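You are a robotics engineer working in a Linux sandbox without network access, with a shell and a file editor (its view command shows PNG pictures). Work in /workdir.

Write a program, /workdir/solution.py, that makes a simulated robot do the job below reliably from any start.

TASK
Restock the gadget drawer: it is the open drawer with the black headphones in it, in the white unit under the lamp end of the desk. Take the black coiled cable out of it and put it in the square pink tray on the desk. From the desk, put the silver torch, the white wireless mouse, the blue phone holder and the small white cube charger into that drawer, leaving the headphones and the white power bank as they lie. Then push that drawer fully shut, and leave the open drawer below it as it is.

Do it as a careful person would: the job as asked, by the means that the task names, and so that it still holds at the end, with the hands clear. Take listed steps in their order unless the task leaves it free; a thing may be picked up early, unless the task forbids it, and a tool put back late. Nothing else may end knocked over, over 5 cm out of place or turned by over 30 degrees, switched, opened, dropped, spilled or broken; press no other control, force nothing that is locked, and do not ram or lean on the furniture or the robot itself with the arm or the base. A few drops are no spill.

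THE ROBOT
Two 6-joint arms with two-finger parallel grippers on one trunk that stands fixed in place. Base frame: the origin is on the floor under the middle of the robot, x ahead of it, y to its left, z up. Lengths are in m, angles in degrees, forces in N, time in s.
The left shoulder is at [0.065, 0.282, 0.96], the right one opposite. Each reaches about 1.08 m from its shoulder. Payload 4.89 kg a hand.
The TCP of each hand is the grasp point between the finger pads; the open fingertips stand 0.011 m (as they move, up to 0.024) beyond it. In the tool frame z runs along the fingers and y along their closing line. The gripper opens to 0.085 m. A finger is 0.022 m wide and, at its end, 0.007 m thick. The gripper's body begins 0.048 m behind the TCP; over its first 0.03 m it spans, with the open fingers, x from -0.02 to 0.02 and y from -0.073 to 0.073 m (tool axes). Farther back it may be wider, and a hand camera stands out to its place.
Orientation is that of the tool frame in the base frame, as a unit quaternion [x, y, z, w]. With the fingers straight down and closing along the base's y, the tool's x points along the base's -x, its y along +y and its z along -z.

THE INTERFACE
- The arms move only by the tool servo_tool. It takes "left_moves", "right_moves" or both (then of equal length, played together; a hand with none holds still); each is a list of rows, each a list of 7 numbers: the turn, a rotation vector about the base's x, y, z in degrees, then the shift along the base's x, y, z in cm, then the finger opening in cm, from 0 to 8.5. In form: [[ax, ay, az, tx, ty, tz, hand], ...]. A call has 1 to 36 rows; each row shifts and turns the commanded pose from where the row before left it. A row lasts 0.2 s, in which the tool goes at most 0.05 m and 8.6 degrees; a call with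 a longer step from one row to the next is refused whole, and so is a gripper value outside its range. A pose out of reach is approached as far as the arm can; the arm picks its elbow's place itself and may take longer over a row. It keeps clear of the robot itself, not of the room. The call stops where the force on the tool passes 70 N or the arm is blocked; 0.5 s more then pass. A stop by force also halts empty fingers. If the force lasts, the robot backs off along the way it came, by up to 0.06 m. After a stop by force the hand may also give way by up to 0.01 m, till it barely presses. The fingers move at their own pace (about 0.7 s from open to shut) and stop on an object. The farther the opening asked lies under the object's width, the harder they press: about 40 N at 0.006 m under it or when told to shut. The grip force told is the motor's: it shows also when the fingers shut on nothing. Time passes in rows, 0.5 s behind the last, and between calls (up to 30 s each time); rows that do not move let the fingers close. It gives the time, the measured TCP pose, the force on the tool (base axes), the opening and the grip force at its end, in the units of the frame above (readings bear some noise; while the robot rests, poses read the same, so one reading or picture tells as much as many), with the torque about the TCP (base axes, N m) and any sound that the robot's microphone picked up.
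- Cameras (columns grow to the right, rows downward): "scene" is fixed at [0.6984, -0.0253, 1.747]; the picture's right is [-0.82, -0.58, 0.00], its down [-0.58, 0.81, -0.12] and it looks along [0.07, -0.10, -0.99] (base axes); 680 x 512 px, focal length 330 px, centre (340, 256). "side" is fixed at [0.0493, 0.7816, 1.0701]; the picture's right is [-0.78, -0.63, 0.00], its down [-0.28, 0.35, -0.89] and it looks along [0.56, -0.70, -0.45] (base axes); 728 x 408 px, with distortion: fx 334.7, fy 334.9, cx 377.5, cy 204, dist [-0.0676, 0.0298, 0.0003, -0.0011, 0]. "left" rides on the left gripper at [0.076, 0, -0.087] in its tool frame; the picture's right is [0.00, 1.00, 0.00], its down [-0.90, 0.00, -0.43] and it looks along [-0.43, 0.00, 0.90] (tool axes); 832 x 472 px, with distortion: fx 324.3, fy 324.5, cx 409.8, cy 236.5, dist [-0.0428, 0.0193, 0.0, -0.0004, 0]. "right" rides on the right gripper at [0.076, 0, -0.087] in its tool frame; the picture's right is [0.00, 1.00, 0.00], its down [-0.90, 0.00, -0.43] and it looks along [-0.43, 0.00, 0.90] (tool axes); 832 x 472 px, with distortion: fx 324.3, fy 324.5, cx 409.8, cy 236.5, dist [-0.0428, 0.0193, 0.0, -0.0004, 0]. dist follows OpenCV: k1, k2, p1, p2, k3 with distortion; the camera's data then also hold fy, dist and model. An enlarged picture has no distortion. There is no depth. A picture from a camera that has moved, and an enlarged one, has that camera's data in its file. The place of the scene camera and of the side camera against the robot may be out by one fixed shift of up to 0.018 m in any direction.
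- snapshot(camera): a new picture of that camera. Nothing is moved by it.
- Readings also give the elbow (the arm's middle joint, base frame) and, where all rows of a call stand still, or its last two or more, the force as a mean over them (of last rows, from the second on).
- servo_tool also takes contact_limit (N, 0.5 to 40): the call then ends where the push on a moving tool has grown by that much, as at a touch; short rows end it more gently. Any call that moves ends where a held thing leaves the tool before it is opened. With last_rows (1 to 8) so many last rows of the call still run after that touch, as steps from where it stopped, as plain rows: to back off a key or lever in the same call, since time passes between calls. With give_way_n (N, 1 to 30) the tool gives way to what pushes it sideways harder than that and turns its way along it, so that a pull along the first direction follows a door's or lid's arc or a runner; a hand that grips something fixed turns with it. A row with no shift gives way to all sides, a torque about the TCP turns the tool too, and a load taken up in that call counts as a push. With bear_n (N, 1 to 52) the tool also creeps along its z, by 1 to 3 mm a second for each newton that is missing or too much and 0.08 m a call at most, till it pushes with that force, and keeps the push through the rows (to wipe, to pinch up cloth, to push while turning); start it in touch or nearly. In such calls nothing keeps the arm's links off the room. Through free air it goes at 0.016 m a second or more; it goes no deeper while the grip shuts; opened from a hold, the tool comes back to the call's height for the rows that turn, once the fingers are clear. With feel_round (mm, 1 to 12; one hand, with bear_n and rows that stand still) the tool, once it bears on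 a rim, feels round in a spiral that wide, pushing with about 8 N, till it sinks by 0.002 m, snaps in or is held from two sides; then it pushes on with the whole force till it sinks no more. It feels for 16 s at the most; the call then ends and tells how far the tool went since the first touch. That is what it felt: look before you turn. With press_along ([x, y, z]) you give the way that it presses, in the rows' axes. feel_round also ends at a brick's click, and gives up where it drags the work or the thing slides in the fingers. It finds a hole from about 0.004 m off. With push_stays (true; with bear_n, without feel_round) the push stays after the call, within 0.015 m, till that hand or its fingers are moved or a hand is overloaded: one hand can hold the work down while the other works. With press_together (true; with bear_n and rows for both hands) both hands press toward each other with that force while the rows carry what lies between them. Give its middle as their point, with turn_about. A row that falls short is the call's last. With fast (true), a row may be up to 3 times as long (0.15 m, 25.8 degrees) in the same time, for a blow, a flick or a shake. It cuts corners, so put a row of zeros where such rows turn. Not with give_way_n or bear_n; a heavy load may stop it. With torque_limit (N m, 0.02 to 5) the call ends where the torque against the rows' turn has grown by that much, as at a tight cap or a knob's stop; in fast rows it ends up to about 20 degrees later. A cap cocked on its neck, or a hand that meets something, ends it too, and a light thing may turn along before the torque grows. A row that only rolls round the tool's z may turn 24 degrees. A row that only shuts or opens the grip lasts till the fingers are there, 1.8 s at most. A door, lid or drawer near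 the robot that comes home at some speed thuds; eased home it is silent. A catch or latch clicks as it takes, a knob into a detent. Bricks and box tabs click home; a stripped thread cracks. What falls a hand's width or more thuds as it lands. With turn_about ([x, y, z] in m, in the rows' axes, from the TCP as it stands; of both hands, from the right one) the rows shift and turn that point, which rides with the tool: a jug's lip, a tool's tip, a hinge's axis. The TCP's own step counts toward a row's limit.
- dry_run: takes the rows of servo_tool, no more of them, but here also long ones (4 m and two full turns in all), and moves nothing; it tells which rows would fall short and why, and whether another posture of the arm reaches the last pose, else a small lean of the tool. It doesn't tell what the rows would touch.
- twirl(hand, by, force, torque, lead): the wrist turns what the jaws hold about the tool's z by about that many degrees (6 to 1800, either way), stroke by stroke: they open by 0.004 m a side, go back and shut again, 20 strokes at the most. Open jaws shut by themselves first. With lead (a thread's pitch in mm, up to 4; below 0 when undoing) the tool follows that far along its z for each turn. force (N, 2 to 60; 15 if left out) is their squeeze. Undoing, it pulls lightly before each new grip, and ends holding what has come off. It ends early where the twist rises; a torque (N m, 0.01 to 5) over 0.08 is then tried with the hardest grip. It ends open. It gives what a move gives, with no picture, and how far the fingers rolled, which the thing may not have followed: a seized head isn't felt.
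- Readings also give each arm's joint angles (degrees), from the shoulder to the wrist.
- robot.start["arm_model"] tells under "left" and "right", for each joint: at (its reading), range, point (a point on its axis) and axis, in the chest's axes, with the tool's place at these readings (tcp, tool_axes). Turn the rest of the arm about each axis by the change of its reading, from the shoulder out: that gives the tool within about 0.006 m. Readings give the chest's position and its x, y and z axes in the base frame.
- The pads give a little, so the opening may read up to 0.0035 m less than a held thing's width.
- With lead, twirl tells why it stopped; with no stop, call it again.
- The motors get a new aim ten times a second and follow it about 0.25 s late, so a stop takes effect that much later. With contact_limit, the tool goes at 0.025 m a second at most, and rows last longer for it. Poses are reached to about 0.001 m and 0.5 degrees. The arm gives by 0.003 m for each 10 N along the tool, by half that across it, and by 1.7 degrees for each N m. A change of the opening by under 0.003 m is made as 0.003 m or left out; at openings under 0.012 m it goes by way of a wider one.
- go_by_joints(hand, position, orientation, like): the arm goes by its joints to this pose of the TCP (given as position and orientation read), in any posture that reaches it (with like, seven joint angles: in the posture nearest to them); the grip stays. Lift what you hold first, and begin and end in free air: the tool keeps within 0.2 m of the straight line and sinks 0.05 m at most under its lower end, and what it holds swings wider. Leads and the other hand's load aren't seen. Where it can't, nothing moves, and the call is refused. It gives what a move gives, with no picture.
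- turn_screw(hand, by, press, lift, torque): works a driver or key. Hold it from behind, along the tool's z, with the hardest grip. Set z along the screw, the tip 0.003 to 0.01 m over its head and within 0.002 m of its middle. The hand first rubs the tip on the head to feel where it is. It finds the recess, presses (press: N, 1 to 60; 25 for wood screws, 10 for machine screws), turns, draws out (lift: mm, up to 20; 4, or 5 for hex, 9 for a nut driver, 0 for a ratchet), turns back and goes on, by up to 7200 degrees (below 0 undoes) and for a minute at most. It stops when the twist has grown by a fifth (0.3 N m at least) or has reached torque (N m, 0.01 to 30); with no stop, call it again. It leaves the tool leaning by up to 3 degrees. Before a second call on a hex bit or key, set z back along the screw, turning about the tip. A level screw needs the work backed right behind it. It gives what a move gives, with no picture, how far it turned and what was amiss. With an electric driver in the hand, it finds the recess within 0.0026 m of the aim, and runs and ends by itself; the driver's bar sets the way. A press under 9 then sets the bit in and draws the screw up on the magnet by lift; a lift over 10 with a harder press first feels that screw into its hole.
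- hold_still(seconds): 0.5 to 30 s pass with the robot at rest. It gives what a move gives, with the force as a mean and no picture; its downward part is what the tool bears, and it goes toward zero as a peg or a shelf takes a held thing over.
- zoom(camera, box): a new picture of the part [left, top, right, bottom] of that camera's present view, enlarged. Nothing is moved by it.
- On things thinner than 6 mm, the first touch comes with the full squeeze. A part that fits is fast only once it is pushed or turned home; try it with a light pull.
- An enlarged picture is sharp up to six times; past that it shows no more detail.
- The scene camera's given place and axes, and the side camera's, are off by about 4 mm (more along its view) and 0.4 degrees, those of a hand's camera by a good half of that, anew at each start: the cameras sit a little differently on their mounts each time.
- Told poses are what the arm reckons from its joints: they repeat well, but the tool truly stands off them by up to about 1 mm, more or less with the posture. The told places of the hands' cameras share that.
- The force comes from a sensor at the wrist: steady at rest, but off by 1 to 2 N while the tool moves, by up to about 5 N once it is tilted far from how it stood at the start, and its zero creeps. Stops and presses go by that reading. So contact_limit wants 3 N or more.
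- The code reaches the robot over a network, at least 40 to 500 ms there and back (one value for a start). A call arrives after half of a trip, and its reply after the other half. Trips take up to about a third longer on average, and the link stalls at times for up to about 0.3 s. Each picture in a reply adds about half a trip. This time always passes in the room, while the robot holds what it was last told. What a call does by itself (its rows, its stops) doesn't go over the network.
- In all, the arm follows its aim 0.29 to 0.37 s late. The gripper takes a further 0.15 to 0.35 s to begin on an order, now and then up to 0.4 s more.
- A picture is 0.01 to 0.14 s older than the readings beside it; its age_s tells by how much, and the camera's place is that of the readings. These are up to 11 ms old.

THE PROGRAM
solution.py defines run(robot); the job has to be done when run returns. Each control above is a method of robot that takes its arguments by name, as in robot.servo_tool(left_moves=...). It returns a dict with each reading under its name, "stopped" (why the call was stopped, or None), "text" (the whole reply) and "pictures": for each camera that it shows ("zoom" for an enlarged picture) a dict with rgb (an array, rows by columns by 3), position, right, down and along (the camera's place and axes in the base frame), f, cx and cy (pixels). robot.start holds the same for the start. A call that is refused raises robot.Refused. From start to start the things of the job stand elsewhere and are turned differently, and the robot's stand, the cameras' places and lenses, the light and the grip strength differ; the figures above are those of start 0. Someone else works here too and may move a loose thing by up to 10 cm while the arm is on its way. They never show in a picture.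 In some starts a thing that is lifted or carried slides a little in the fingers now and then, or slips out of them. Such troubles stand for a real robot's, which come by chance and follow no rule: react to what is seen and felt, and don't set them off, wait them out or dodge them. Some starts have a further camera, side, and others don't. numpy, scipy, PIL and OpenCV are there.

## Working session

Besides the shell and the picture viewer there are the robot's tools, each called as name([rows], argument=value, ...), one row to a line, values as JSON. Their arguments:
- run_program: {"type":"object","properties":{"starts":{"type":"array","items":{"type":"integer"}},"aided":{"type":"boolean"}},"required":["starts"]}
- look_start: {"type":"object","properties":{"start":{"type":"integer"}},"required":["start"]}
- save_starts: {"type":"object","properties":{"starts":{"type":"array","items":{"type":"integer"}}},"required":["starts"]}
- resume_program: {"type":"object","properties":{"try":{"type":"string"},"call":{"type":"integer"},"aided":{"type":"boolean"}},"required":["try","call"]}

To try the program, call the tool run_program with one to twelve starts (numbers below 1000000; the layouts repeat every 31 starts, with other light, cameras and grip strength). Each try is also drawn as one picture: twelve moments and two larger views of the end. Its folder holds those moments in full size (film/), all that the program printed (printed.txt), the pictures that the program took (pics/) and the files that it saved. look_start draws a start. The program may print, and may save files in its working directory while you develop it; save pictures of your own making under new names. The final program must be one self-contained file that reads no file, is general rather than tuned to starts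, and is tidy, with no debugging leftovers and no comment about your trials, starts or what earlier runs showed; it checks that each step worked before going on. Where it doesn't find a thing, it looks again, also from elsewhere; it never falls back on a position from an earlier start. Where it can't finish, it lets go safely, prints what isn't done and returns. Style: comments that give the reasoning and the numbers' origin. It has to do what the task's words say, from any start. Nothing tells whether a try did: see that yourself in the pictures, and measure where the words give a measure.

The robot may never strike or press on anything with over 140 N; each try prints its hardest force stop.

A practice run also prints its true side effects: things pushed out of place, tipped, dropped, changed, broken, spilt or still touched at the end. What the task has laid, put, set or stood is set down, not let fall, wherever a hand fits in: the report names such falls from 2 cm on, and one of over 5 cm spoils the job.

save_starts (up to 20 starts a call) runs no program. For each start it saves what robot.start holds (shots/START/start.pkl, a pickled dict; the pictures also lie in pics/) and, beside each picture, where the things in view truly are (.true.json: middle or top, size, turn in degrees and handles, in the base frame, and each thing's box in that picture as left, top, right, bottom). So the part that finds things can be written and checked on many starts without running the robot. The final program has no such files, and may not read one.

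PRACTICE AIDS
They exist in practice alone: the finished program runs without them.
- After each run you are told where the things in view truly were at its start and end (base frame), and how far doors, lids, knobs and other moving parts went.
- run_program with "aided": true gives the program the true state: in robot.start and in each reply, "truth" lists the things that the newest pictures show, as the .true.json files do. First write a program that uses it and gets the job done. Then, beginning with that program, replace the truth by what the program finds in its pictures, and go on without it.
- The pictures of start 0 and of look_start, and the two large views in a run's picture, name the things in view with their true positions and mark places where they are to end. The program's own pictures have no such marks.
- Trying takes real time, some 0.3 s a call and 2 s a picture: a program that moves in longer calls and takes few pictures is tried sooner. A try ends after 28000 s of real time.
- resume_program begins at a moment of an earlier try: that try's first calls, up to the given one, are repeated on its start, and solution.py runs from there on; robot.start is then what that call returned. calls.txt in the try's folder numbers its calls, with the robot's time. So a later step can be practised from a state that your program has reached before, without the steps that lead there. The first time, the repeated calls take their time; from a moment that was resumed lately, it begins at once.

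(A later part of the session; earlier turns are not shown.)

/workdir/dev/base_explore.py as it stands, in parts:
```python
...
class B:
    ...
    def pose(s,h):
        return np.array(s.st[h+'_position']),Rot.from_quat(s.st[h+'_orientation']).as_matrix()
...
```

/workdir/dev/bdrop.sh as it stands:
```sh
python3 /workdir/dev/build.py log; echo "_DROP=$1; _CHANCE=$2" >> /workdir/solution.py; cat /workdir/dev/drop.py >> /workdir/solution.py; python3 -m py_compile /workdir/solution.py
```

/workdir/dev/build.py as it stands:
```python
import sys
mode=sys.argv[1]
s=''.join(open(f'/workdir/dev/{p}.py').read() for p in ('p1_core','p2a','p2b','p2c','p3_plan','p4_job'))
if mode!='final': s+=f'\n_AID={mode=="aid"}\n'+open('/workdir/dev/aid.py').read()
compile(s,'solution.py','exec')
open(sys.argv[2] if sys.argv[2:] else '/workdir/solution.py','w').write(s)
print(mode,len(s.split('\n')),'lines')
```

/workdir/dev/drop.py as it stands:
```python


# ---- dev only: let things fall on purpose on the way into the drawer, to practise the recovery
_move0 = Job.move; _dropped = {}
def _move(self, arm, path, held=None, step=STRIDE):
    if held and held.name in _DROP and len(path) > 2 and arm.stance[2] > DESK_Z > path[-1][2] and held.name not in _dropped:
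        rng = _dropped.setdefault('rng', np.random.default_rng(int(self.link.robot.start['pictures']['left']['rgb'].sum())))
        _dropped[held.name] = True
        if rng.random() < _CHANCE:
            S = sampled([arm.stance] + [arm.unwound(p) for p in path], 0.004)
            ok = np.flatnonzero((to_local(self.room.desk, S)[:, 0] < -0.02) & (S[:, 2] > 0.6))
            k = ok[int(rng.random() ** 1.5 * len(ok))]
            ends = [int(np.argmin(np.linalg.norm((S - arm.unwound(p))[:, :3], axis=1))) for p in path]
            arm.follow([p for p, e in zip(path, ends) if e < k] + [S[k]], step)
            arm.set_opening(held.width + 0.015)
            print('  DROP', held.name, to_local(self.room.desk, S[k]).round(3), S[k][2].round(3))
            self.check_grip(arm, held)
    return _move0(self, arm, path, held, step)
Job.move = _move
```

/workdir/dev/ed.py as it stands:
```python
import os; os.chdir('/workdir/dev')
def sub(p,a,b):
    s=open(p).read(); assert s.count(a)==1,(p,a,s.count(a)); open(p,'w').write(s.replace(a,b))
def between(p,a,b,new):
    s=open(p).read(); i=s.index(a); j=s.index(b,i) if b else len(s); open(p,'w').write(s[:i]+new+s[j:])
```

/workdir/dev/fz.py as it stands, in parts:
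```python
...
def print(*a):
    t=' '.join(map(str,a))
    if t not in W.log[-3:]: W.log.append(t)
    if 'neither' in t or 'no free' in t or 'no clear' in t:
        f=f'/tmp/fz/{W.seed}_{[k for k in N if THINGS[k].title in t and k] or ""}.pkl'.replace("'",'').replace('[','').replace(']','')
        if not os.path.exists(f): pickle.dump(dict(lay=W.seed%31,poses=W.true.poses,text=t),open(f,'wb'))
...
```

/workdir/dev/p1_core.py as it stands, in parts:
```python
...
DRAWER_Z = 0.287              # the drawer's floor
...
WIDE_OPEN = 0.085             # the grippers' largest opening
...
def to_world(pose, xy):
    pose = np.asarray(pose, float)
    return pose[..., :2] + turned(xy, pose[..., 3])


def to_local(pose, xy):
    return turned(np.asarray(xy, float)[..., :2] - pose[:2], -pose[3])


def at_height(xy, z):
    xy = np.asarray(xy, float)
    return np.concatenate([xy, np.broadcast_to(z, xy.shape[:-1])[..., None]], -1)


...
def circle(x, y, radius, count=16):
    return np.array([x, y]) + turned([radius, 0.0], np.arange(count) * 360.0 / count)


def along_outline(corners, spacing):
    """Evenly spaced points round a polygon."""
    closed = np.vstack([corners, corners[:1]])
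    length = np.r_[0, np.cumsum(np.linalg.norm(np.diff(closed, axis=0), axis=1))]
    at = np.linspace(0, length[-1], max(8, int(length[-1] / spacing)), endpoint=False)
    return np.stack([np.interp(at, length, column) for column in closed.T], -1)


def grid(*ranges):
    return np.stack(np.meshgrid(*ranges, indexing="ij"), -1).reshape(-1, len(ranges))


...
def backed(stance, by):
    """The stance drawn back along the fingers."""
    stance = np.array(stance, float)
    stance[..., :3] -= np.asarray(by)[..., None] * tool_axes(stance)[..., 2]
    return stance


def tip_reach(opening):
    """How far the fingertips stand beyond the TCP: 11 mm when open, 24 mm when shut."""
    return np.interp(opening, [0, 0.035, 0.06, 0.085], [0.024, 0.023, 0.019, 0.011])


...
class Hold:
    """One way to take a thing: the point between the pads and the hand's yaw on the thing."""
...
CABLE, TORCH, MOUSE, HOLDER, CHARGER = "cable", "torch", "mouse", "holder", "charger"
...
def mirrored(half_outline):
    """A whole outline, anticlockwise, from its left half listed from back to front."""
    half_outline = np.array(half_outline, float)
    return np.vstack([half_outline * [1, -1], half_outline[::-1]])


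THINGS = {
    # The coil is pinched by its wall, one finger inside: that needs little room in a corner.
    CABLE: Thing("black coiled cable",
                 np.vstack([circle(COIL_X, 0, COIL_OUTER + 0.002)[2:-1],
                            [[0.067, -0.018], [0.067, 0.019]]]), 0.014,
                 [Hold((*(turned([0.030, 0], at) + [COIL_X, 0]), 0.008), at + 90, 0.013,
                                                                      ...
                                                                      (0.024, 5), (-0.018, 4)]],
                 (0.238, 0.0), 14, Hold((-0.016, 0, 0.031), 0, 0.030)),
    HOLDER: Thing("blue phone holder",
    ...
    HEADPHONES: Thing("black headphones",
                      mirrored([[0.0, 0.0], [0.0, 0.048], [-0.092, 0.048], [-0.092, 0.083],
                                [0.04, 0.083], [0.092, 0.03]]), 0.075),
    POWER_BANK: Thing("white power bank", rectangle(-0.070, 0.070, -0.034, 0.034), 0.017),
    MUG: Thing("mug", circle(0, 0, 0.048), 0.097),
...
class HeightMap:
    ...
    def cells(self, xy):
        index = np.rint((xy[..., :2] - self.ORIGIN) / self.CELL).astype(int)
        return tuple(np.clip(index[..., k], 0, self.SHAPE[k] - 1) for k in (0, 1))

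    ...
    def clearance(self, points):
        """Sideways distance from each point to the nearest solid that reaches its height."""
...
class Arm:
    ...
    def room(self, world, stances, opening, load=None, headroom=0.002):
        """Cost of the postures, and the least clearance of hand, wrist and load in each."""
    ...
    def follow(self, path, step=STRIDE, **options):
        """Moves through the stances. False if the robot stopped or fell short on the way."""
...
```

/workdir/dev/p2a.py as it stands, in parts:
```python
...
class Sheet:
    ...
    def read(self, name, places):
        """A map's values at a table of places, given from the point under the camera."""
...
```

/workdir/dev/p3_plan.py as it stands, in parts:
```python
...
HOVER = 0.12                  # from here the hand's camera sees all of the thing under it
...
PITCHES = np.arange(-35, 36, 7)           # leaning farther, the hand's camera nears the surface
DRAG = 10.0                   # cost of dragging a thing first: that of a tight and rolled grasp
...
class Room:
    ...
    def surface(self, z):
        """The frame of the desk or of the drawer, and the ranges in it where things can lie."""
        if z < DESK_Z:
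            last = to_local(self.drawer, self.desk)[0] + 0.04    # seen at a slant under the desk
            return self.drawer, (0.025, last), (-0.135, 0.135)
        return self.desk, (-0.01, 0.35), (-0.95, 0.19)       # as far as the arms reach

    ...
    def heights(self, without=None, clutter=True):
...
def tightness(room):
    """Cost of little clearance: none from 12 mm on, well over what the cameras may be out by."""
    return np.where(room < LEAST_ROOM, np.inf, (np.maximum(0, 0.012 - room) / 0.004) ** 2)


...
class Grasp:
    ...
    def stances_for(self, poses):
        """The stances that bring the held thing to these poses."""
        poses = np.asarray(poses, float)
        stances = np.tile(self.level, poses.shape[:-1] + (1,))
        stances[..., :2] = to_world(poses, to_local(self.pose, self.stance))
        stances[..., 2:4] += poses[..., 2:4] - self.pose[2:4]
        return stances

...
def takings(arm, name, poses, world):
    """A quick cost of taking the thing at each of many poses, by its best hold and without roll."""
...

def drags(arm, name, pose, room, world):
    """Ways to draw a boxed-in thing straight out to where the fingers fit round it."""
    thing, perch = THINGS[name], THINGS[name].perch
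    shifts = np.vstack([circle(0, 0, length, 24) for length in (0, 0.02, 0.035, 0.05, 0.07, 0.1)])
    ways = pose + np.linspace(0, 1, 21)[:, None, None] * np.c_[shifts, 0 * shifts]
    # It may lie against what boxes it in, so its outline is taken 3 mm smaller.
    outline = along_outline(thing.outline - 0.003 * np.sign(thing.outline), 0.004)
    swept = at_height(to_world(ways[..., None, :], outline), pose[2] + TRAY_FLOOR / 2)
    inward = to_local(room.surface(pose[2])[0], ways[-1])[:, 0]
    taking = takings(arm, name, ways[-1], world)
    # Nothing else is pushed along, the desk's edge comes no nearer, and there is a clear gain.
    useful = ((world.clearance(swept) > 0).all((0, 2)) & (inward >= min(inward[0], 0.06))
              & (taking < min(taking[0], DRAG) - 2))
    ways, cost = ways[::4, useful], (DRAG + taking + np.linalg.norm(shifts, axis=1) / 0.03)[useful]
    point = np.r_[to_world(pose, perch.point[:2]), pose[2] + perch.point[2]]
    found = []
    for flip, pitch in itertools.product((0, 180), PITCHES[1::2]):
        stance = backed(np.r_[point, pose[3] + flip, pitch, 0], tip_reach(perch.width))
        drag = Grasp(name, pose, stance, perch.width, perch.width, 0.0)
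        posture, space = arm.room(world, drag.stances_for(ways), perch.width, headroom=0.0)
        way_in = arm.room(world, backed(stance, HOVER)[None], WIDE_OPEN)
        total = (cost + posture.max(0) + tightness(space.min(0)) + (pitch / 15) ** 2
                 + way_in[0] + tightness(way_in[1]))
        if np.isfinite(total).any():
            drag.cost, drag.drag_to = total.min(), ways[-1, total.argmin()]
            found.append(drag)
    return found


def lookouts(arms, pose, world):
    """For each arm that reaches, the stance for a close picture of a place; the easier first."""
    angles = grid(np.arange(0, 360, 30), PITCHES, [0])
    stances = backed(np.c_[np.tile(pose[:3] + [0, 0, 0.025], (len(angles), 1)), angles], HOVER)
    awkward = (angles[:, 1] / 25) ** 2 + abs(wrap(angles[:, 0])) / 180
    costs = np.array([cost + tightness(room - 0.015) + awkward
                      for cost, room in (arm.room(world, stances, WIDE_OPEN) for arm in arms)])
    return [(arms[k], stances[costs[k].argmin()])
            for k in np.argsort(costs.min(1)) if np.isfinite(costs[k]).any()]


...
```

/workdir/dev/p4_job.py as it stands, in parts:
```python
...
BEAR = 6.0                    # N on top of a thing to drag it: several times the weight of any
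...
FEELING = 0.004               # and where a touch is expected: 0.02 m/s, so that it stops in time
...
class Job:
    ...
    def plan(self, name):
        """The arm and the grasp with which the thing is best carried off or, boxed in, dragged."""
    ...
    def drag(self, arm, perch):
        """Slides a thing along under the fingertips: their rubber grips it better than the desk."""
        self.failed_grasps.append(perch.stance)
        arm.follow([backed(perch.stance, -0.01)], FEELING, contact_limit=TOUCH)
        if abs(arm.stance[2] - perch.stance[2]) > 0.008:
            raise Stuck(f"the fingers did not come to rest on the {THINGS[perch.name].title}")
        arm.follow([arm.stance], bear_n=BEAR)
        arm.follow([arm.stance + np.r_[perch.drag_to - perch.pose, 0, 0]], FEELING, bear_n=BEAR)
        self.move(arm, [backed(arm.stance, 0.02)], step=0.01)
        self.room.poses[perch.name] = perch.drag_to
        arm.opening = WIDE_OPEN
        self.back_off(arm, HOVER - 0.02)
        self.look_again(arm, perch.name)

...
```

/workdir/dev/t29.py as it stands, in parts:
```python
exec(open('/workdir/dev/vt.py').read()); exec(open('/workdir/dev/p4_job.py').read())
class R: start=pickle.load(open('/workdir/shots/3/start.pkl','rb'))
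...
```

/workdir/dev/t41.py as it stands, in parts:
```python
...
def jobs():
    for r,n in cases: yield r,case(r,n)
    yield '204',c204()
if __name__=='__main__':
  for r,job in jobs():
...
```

View /workdir/v/hp.png

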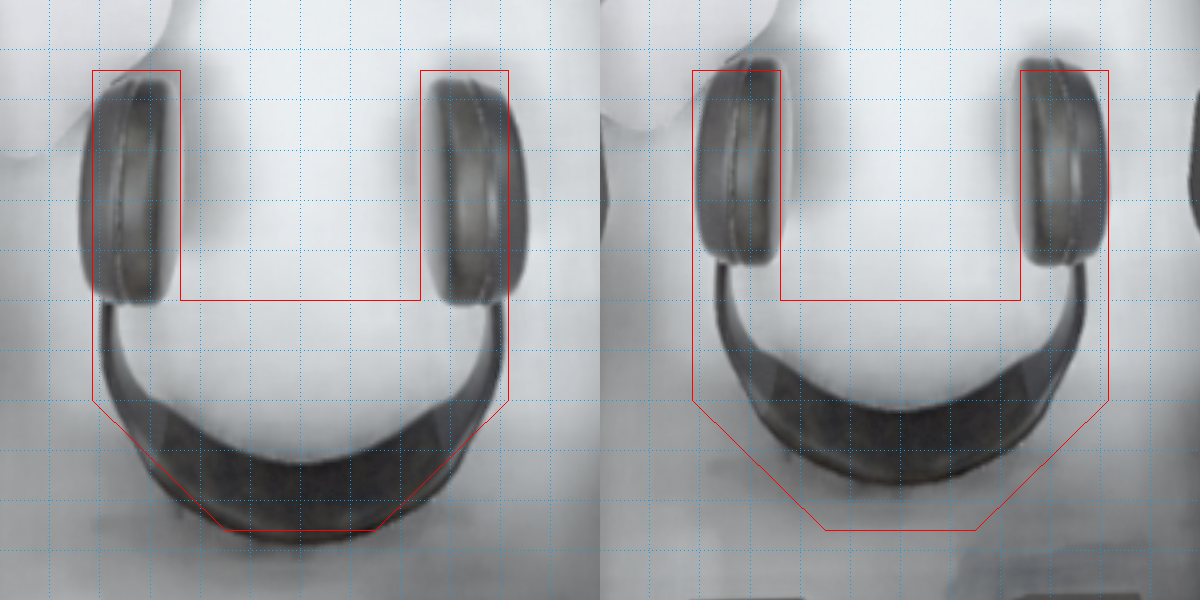

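```bash
cd /workdir/dev && cat > e1.py <<'EOF'
from ed import *
sub('p1_core.py','''                      mirrored([[0.0, 0.0], [0.0, 0.048], [-0.092, 0.048], [-0.092, 0.083],
                                [0.04, 0.083], [0.092, 0.03]]), 0.075),
''','''                      mirrored([[0.060, 0.018], [0.035, 0.054], [-0.005, 0.066], [-0.010, 0.048],
                                [-0.092, 0.048], [-0.092, 0.083], [0.04, 0.083], [0.092, 0.03]]),
                      0.075),
''')
between('p3_plan.py','def drags(','def lookouts(','''def drags(arm, name, pose, room, world):
    """Ways to draw a boxed-in thing straight out, turning it or not, until the fingers fit."""
    thing, perch = THINGS[name], THINGS[name].perch
    shifts = np.vstack([[0, 0]] + [circle(0, 0, length, 24)
                                   for length in (0.02, 0.035, 0.05, 0.07, 0.1, 0.13, 0.16)])
    moves = np.array([[*shift, 0, turn] for turn in (0, -20, 20, -45, 45) for shift in shifts])
    ways = pose + np.linspace(0, 1, 21)[:, None, None] * moves

    def is_free(inset):
        outline = along_outline(thing.outline - inset * np.sign(thing.outline), 0.004)
        return np.all([world.clearance(at_height(to_world(poses[:, None], outline), pose[2] + 0.002))
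                       for poses in ways], (0, 2))

    # It may lie against what boxes it in, so its outline is taken 3 mm smaller. At a cost it may
    # brush past with 10 mm less, which turns it aside or nudges the other thing by as much at most.
    cost = np.select([is_free(0.003), is_free(0.010)], [DRAG, 2 * DRAG], np.inf)
    inward = to_local(room.surface(pose[2])[0], ways[-1])[:, 0]
    cost[inward < min(inward[0], 0.06)] = np.inf                # the desk's edge comes no nearer
    taking, free = np.full(len(moves), np.inf), np.isfinite(cost)
    taking[free] = takings(arm, name, ways[-1, free], world)
    useful = taking < min(taking[0], DRAG) - 2
    cost += taking + np.linalg.norm(moves[:, :2], axis=1) / 0.03 + abs(moves[:, 3]) / 10
    ways, cost = ways[::4, useful], cost[useful]
    point = np.r_[to_world(pose, perch.point[:2]), pose[2] + perch.point[2]]
    found = []
    for flip, pitch in itertools.product((0, 180), PITCHES[1::2]):
        stance = backed(np.r_[point, pose[3] + flip, pitch, 0], tip_reach(perch.width))
        drag = Grasp(name, pose, stance, perch.width, perch.width, 0.0)
        posture, space = arm.room(world, drag.stances_for(ways), perch.width, headroom=0.0)
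        way_in = arm.room(world, backed(stance, HOVER)[None], WIDE_OPEN)
        total = (cost + posture.max(0) + tightness(space.min(0)) + (pitch / 15) ** 2
                 + way_in[0] + tightness(way_in[1]))
        if np.isfinite(total).any():
            drag.cost, drag.drag_to = total.min(), ways[-1, total.argmin()]
            found.append(drag)
    return found


''')
EOF
python3 e1.py; cd /workdir; export OMP_NUM_THREADS=1; python3 dev/t41.py
```

```text
028_start0 [ 0.069  0.097 -4.   ] hp [0.36  0.001 0.   ] pb [ 0.126 -0.082  2.   ] | STUCK 0.9s
028_start3 [ 0.23  -0.072 43.   ] hp [0.362 0.    1.   ] pb [ 0.13  -0.081  2.   ] | left [223.   0.  -7.] open 0.084 cost 8.5 0.4s
028_start4 [   0.105    0.022 -150.   ] hp [ 0.36  -0.002  0.   ] pb [ 0.13 -0.08  3.  ] | STUCK 1.0s
028_start5 [ 0.223 -0.083 26.   ] hp [0.364 0.001 0.   ] pb [ 0.131 -0.083  5.   ] | left [ 26. -14.  -7.] open 0.084 cost 8.6 0.4s
028_start6 [   0.207    0.011 -104.   ] hp [  0.371  -0.003 -12.   ] pb [ 0.128 -0.079  3.   ] | left [76.  0.  0.] open 0.084 cost 0.0 0.3s
028_start9 [  0.051  -0.053 -92.   ] hp [0.361 0.002 0.   ] pb [ 0.133 -0.079  3.   ] | STUCK 1.1s
029_start0 [ 0.144 -0.007 13.   ] hp [0.36  0.001 0.   ] pb [ 0.129 -0.079  3.313] | left [13.  0.  0.] open 0.030 cost 15.9 DRAG to [ 0.244 -0.007 -7.   ] 0.5s
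029_start12 [ 0.385  0.007 33.   ] hp [ 0.374  0.006 -1.   ] pb [ 0.131 -0.08   3.   ] | STUCK 1.0s
029_start13 [  0.252   0.003 172.   ] hp [0.36 0.   0.  ] pb [ 0.129 -0.08   2.945] | left [352.   0.   0.] open 0.084 cost 5.2 0.3s
029_start14 [ 0.419  0.022 73.   ] hp [ 0.401  0.026 14.   ] pb [ 0.131 -0.079  3.   ] | STUCK 1.0s
029_start15 [ 0.252  0.024 98.   ] hp [ 0.358  0.008 -4.   ] pb [ 0.128 -0.08   2.577] | left [98.  7.  0.] open 0.084 cost 0.1 0.5s
029_start3 [   0.08     0.003 -109.   ] hp [ 0.361 -0.     0.   ] pb [ 0.131 -0.081  4.   ] | left [-109.   14.   -7.] open 0.071 cost 9.4 0.5s
029_start4 [ 0.117 -0.109  1.   ] hp [ 0.365 -0.002 -6.   ] pb [ 0.129 -0.08   3.   ] | STUCK 1.0s
029_start5 [0.342 0.014 8.   ] hp [0.359 0.004 2.   ] pb [ 0.13  -0.079  3.   ] | STUCK 1.0s
029_start6 [  0.313   0.023 -43.   ] hp [ 0.358  0.019 -3.   ] pb [ 0.127 -0.079  3.   ] | STUCK 1.0s
029_start9 [ 0.369  0.029 36.   ] hp [0.351 0.042 9.   ] pb [ 0.131 -0.079  3.   ] | STUCK 0.9s
027_start114 [  0.284   0.035 -20.   ] hp [  0.348   0.032 -13.   ] pb [ 0.13  -0.079  3.   ] | STUCK 1.0s
204 [  0.256  -0.093 -47.   ] hp [0.36 0.   0.  ] pb [ 0.125 -0.082  3.   ] | STUCK 0.9s
```

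```bash
cd /workdir; export OMP_NUM_THREADS=1; cat > dev/t43.py <<'EOF'
exec(open('/workdir/dev/t41.py').read().split("if __name__")[0])
from PIL import Image
import sys
ims=[]
def tr(frame,ev,arg):
    if frame.f_code.co_name=='drags':
        def loc(frame,ev,arg):
            if ev=='return':
                f=frame.f_locals
                if f['arm'].name=='left': print('   free',f['free'].sum(),'taking<8',(f['taking']<8).sum(),'min taking %.1f'%f['taking'].min(),'found',len(f['found']))
            return loc
        return loc
for r,job in jobs():
    room=job.room; p=room.poses[MOUSE]; world=room.heights(MOUSE,False)
    try: job.plan(MOUSE); continue
    except Stuck: pass
    print(r); sys.settrace(tr); drags(job.left,MOUSE,p,room,world); sys.settrace(None)
    xs,ys=np.arange(0,.5,.0015),np.arange(-.16,.16,.0015); L=grid(xs,ys)
    h=world.height[world.cells(to_world(room.drawer,L))].reshape(len(xs),len(ys))
    im=np.dstack([np.clip(255-(h-DRAWER_Z)*1500-30*(h>.29),30,255)]*3).astype(np.uint8).copy()
    o=to_local(room.drawer,to_world(p,THINGS[MOUSE].outline)); cv2.polylines(im,[np.rint(np.c_[(o[:,1]+.16)/.0015,o[:,0]/.0015]).astype(np.int32)],True,(255,0,0),1)
    cv2.putText(im,r[:3]+r[9:],(5,325),0,.5,(255,255,0)); ims.append(im)
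while len(ims)%6: ims.append(ims[0]*0)
Image.fromarray(np.vstack([np.hstack(ims[k:k+6]) for k in range(0,len(ims),6)])).save('/workdir/v/stuck.png')
EOF
python3 dev/t43.py
```

```text
028_start0
   free 55 taking<8 0 min taking inf found 0
028_start4
   free 184 taking<8 31 min taking 0.0 found 0
028_start9
   free 0 taking<8 0 min taking inf found 0
029_start12
   free 0 taking<8 0 min taking inf found 0
029_start14
   free 0 taking<8 0 min taking inf found 0
029_start4
   free 0 taking<8 0 min taking inf found 0
029_start5
   free 129 taking<8 3 min taking 4.3 found 0
029_start6
   free 143 taking<8 11 min taking 0.0 found 0
029_start9
   free 0 taking<8 0 min taking inf found 0
027_start114
   free 171 taking<8 3 min taking 4.0 found 0
204
   free 0 taking<8 0 min taking inf found 0
```

View /workdir/v/stuck.png

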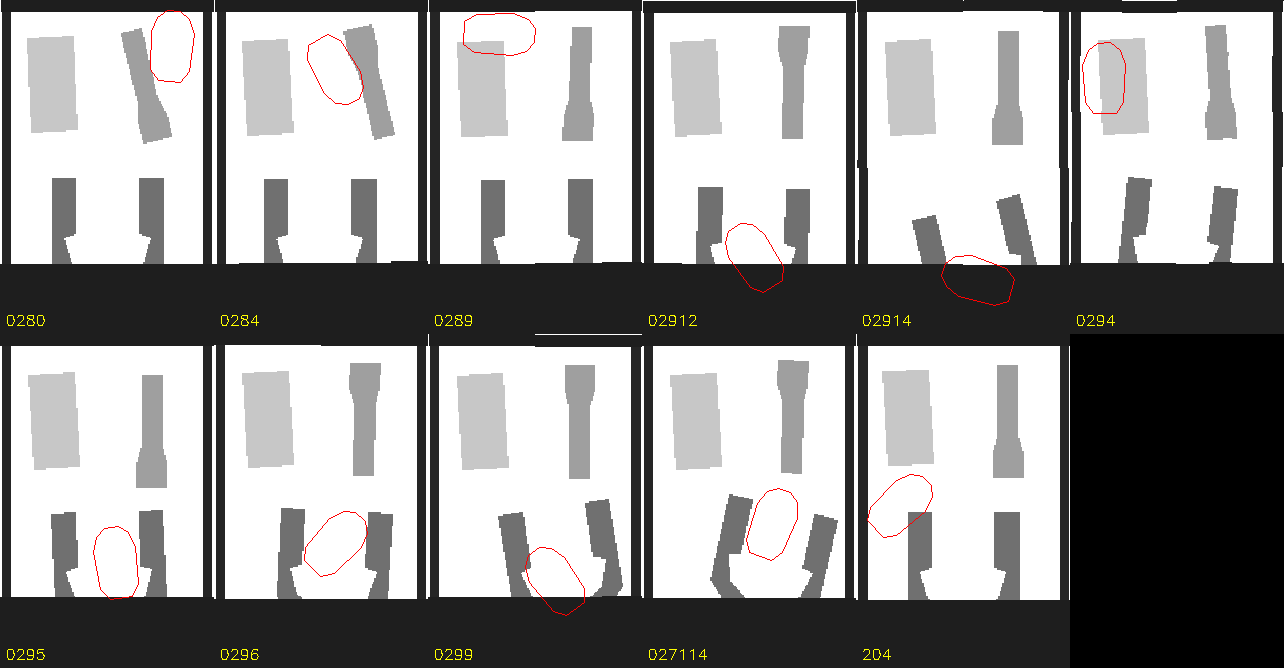

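```bash
cd /workdir/dev && cat > e1.py <<'EOF'
from ed import *
sub('p1_core.py',"Hold((-0.016, 0, 0.031), 0, 0.030))","Hold((-0.016, 0, 0.033), 0, 0.016))")
sub('p3_plan.py','''        return np.all([world.clearance(at_height(to_world(poses[:, None], outline), pose[2] + 0.002))
                       for poses in ways], (0, 2))
''','''        under = world.height[world.cells(to_world(ways[..., None, :], outline))]
        # The drawer runs on under the desk.
        return ((under < pose[2] + 0.002) | (under > pose[2] + 0.3)).all((0, 2))
''')
EOF
python3 e1.py; cd /workdir; export OMP_NUM_THREADS=1; python3 dev/t41.py; python3 dev/t43.py
```

```text
028_start0 [ 0.069  0.097 -4.   ] hp [0.36  0.001 0.   ] pb [ 0.126 -0.082  2.   ] | STUCK 1.0s
028_start3 [ 0.23  -0.072 43.   ] hp [0.362 0.    1.   ] pb [ 0.13  -0.081  2.   ] | left [223.   0.  -7.] open 0.084 cost 8.5 0.4s
028_start4 [   0.105    0.022 -150.   ] hp [ 0.36  -0.002  0.   ] pb [ 0.13 -0.08  3.  ] | left [30.  0.  0.] open 0.016 cost 27.3 DRAG to [   0.202   -0.004 -150.   ] 0.5s
028_start5 [ 0.223 -0.083 26.   ] hp [0.364 0.001 0.   ] pb [ 0.131 -0.083  5.   ] | left [ 26. -14.  -7.] open 0.084 cost 8.6 0.5s
028_start6 [   0.207    0.011 -104.   ] hp [  0.371  -0.003 -12.   ] pb [ 0.128 -0.079  3.   ] | left [76.  0.  0.] open 0.084 cost 0.0 0.3s
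028_start9 [  0.051  -0.053 -92.   ] hp [0.361 0.002 0.   ] pb [ 0.133 -0.079  3.   ] | STUCK 1.0s
029_start0 [ 0.144 -0.007 13.   ] hp [0.36  0.001 0.   ] pb [ 0.129 -0.079  3.313] | left [13.  0.  0.] open 0.016 cost 15.9 DRAG to [ 0.244 -0.007 -7.   ] 0.5s
029_start12 [ 0.385  0.007 33.   ] hp [ 0.374  0.006 -1.   ] pb [ 0.131 -0.08   3.   ] | STUCK 1.0s
029_start13 [  0.252   0.003 172.   ] hp [0.36 0.   0.  ] pb [ 0.129 -0.08   2.945] | left [352.   0.   0.] open 0.084 cost 5.2 0.2s
029_start14 [ 0.419  0.022 73.   ] hp [ 0.401  0.026 14.   ] pb [ 0.131 -0.079  3.   ] | STUCK 1.0s
029_start15 [ 0.252  0.024 98.   ] hp [ 0.358  0.008 -4.   ] pb [ 0.128 -0.08   2.577] | left [98.  7.  0.] open 0.084 cost 0.1 0.5s
029_start3 [   0.08     0.003 -109.   ] hp [ 0.361 -0.     0.   ] pb [ 0.131 -0.081  4.   ] | left [-109.   14.   -7.] open 0.071 cost 9.4 0.5s
029_start4 [ 0.117 -0.109  1.   ] hp [ 0.365 -0.002 -6.   ] pb [ 0.129 -0.08   3.   ] | STUCK 1.0s
029_start5 [0.342 0.014 8.   ] hp [0.359 0.004 2.   ] pb [ 0.13  -0.079  3.   ] | left [8. 0. 0.] open 0.016 cost 17.6 DRAG to [ 0.246 -0.012  8.   ] 0.5s
029_start6 [  0.313   0.023 -43.   ] hp [ 0.358  0.019 -3.   ] pb [ 0.127 -0.079  3.   ] | left [-43.   0.   0.] open 0.016 cost 17.8 DRAG to [0.245 0.005 2.   ] 0.5s
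029_start9 [ 0.369  0.029 36.   ] hp [0.351 0.042 9.   ] pb [ 0.131 -0.079  3.   ] | STUCK 1.0s
027_start114 [  0.284   0.035 -20.   ] hp [  0.348   0.032 -13.   ] pb [ 0.13  -0.079  3.   ] | left [-20.   0.   0.] open 0.016 cost 21.8 DRAG to [  0.301   0.045 -65.   ] 0.5s
204 [  0.256  -0.093 -47.   ] hp [0.36 0.   0.  ] pb [ 0.125 -0.082  3.   ] | STUCK 1.0s
028_start0
   free 55 taking<8 0 min taking inf found 0
028_start9
   free 0 taking<8 0 min taking inf found 0
029_start12
   free 354 taking<8 9 min taking 0.0 found 0
029_start14
   free 496 taking<8 2 min taking 0.0 found 0
029_start4
   free 0 taking<8 0 min taking inf found 0
029_start9
   free 223 taking<8 3 min taking 0.0 found 0
204
   free 0 taking<8 0 min taking inf found 0
```

```bash
cd /workdir/dev && cat > e1.py <<'EOF'
from ed import *
sub('p4_job.py','''        arm.follow([arm.stance + np.r_[perch.drag_to - perch.pose, 0, 0]], FEELING, bear_n=BEAR)
''','''        perch.stance = arm.stance
        arm.follow([perch.stances_for(perch.drag_to)], FEELING, bear_n=BEAR)
''')
EOF
python3 e1.py; cd /workdir; grep -n "DRAG" runs/0*/trace.txt | cut -c1-200 | head -30; sed -n '/def rows/,/def can_follow/p' dev/p1_core.py | head -5
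```

```text
runs/024_start0/trace.txt:11:[31] t=47.4 approach torch right stance [ 0.815 -0.467  0.785] [18.  0.  0.] open 0.020 w 0.02 cost 11.2 gripw 0.02 DRAG [-0.025 -0.025]
runs/024_start0/trace.txt:16:[44] t=72.3 approach holder left stance [0.862 0.039 0.781] [364.   0.   0.] open 0.016 w 0.016 cost 12.0 gripw 0.0159 DRAG [-0.03   0.017]
runs/024_start0/trace.txt:20:[51] t=82.5 approach charger left stance [0.936 0.121 0.783] [333.  14.   0.] open 0.012 w 0.012 cost 12.0 gripw 0.0125 DRAG [0.009 0.034]
runs/024_start12/trace.txt:11:[31] t=49.5 approach torch right stance [ 0.768 -0.549  0.785] [414.   0.   0.] open 0.020 w 0.02 cost 11.3 gripw 0.0197 DRAG [0.035 0.   ]
runs/024_start12/trace.txt:16:[42] t=67.7 approach mouse right stance [ 0.763 -0.384  0.788] [21.  0.  0.] open 0.030 w 0.03 cost 11.2 gripw 0.0296 DRAG [0.025 0.025]
runs/024_start12/trace.txt:21:[55] t=89.9 approach holder left stance [0.79  0.049 0.781] [289.   0.   0.] open 0.016 w 0.016 cost 11.2 gripw 0.0165 DRAG [-0.03   0.017]
runs/024_start12/trace.txt:26:[66] t=107.6 approach charger left stance [0.915 0.06  0.783] [343.  14.   0.] open 0.012 w 0.012 cost 12.1 gripw 0.0119 DRAG [0.025 0.025]
runs/024_start2/trace.txt:11:[31] t=49.6 approach torch right stance [ 0.736 -0.422  0.785] [385.   0.   0.] open 0.020 w 0.02 cost 11.5 gripw 0.0205 DRAG [0.009 0.034]
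runs/024_start2/trace.txt:16:[42] t=70.5 approach mouse right stance [ 0.715 -0.184  0.788] [271.   0.   0.] open 0.030 w 0.03 cost 11.2 gripw 0.0304 DRAG [0.035 0.   ]
runs/024_start2/trace.txt:22:[58] t=101.7 approach holder left stance [0.695 0.041 0.781] [264.   0.   0.] open 0.016 w 0.016 cost 11.2 gripw 0.0165 DRAG [0.03  0.017]
runs/024_start2/trace.txt:27:[71] t=126.1 approach charger right stance [ 0.902 -0.019  0.783] [25. 14.  0.] open 0.012 w 0.012 cost 12.2 gripw 0.0119 DRAG [-0.018 -0.03 ]
runs/024_start8/trace.txt:11:[31] t=55.9 approach torch right stance [ 0.776 -0.502  0.785] [332.   0.   0.] open 0.020 w 0.02 cost 11.3 gripw 0.0201 DRAG [ 0.025 -0.025]
runs/024_start8/trace.txt:16:[42] t=75.3 approach mouse right stance [ 0.895 -0.33   0.788] [324.   0.   0.] open 0.030 w 0.03 cost 11.2 gripw 0.0296 DRAG [0.    0.035]
runs/024_start8/trace.txt:21:[55] t=100.0 approach holder left stance [0.789 0.054 0.781] [267.   0.   0.] open 0.016 w 0.016 cost 11.2 gripw 0.016 DRAG [-0.025  0.025]
runs/024_start8/trace.txt:26:[66] t=118.7 approach charger left stance [0.859 0.128 0.784] [269.   0.   0.] open 0.012 w 0.012 cost 11.2 gripw 0.0124 DRAG [ 0.    -0.035]
runs/025_start96/trace.txt:44:[135] t=305.2 approach charger right stance [ 0.942 -0.045  0.783] [51. 14.  0.] open 0.012 w 0.012 cost 15.3 gripw 0.012 DRAG [-0.026 -0.097]
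runs/026_start99/trace.txt:46:[138] t=279.6 approach charger left stance [0.957 0.095 0.783] [-1. 14.  0.] open 0.012 w 0.012 cost 12.5 gripw 0.012 DRAG [-0.025  0.025]
runs/028_start3/trace.txt:73:[260] t=494.5 approach charger left stance [0.519 0.341 0.336] [376. -14.   0.] open 0.012 w 0.012 cost 15.5 gripw 0.0115 DRAG [ 0.017 -0.01 ]
runs/028_start6/trace.txt:66:[306] t=497.3 approach charger left stance [0.96  0.095 0.783] [-1. 14.  0.] open 0.012 w 0.012 cost 12.6 gripw 0.0116 DRAG [-0.025  0.025]
runs/029_start0/trace.txt:48:[135] t=243.4 approach mouse left stance [0.468 0.238 0.341] [14.  0.  0.] open 0.030 w 0.03 cost 17.6 gripw 0.0299 DRAG [0.1 0. ]
runs/029_start3/trace.txt:68:[237] t=458.3 approach charger right stance [ 0.943 -0.043  0.783] [50. 14.  0.] open 0.012 w 0.012 cost 15.4 gripw 0.0124 DRAG [-0.026 -0.097]
runs/029_start6/trace.txt:72:[196] t=338.0 approach charger left stance [0.96  0.096 0.783] [-1. 14.  0.] open 0.012 w 0.012 cost 12.7 gripw 0.0123 DRAG [-0.025  0.025]
runs/030_start127/trace.txt:46:[156] t=297.6 approach charger right stance [ 0.942 -0.045  0.783] [51. 14.  0.] open 0.012 w 0.012 cost 13.8 gripw 0.012 DRAG [ 0.   -0.05]
runs/031_start130/trace.txt:47:[141] t=280.1 approach charger left stance [0.958 0.095 0.783] [-1. 14.  0.] open 0.012 w 0.012 cost 12.5 gripw 0.0125 DRAG [-0.025  0.025]
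runs/040_start1153/trace.txt:48:[144] t=288.1 approach charger left stance [0.958 0.094 0.783] [-1. 14.  0.] open 0.012 w 0.012 cost 12.6 gripw 0.0123 DRAG [-0.03   0.018]
    def rows(self, path, step):
        """Rows for servo_tool through the stances of a path, easing in and out of each leg.

        A row goes one step at most, and turns by 8 of the 8.6 degrees that it may.
        """
```

```bash
cd /workdir; export OMP_NUM_THREADS=1; bash dev/bdrop.sh "(MOUSE,)" 1.0; tail -22 solution.py | head -5
```

```text
log 2251 lines
    finally:
        _pk.dump(_LOG, open('log.pkl', 'wb'))
_DROP=(MOUSE,); _CHANCE=1.0
```

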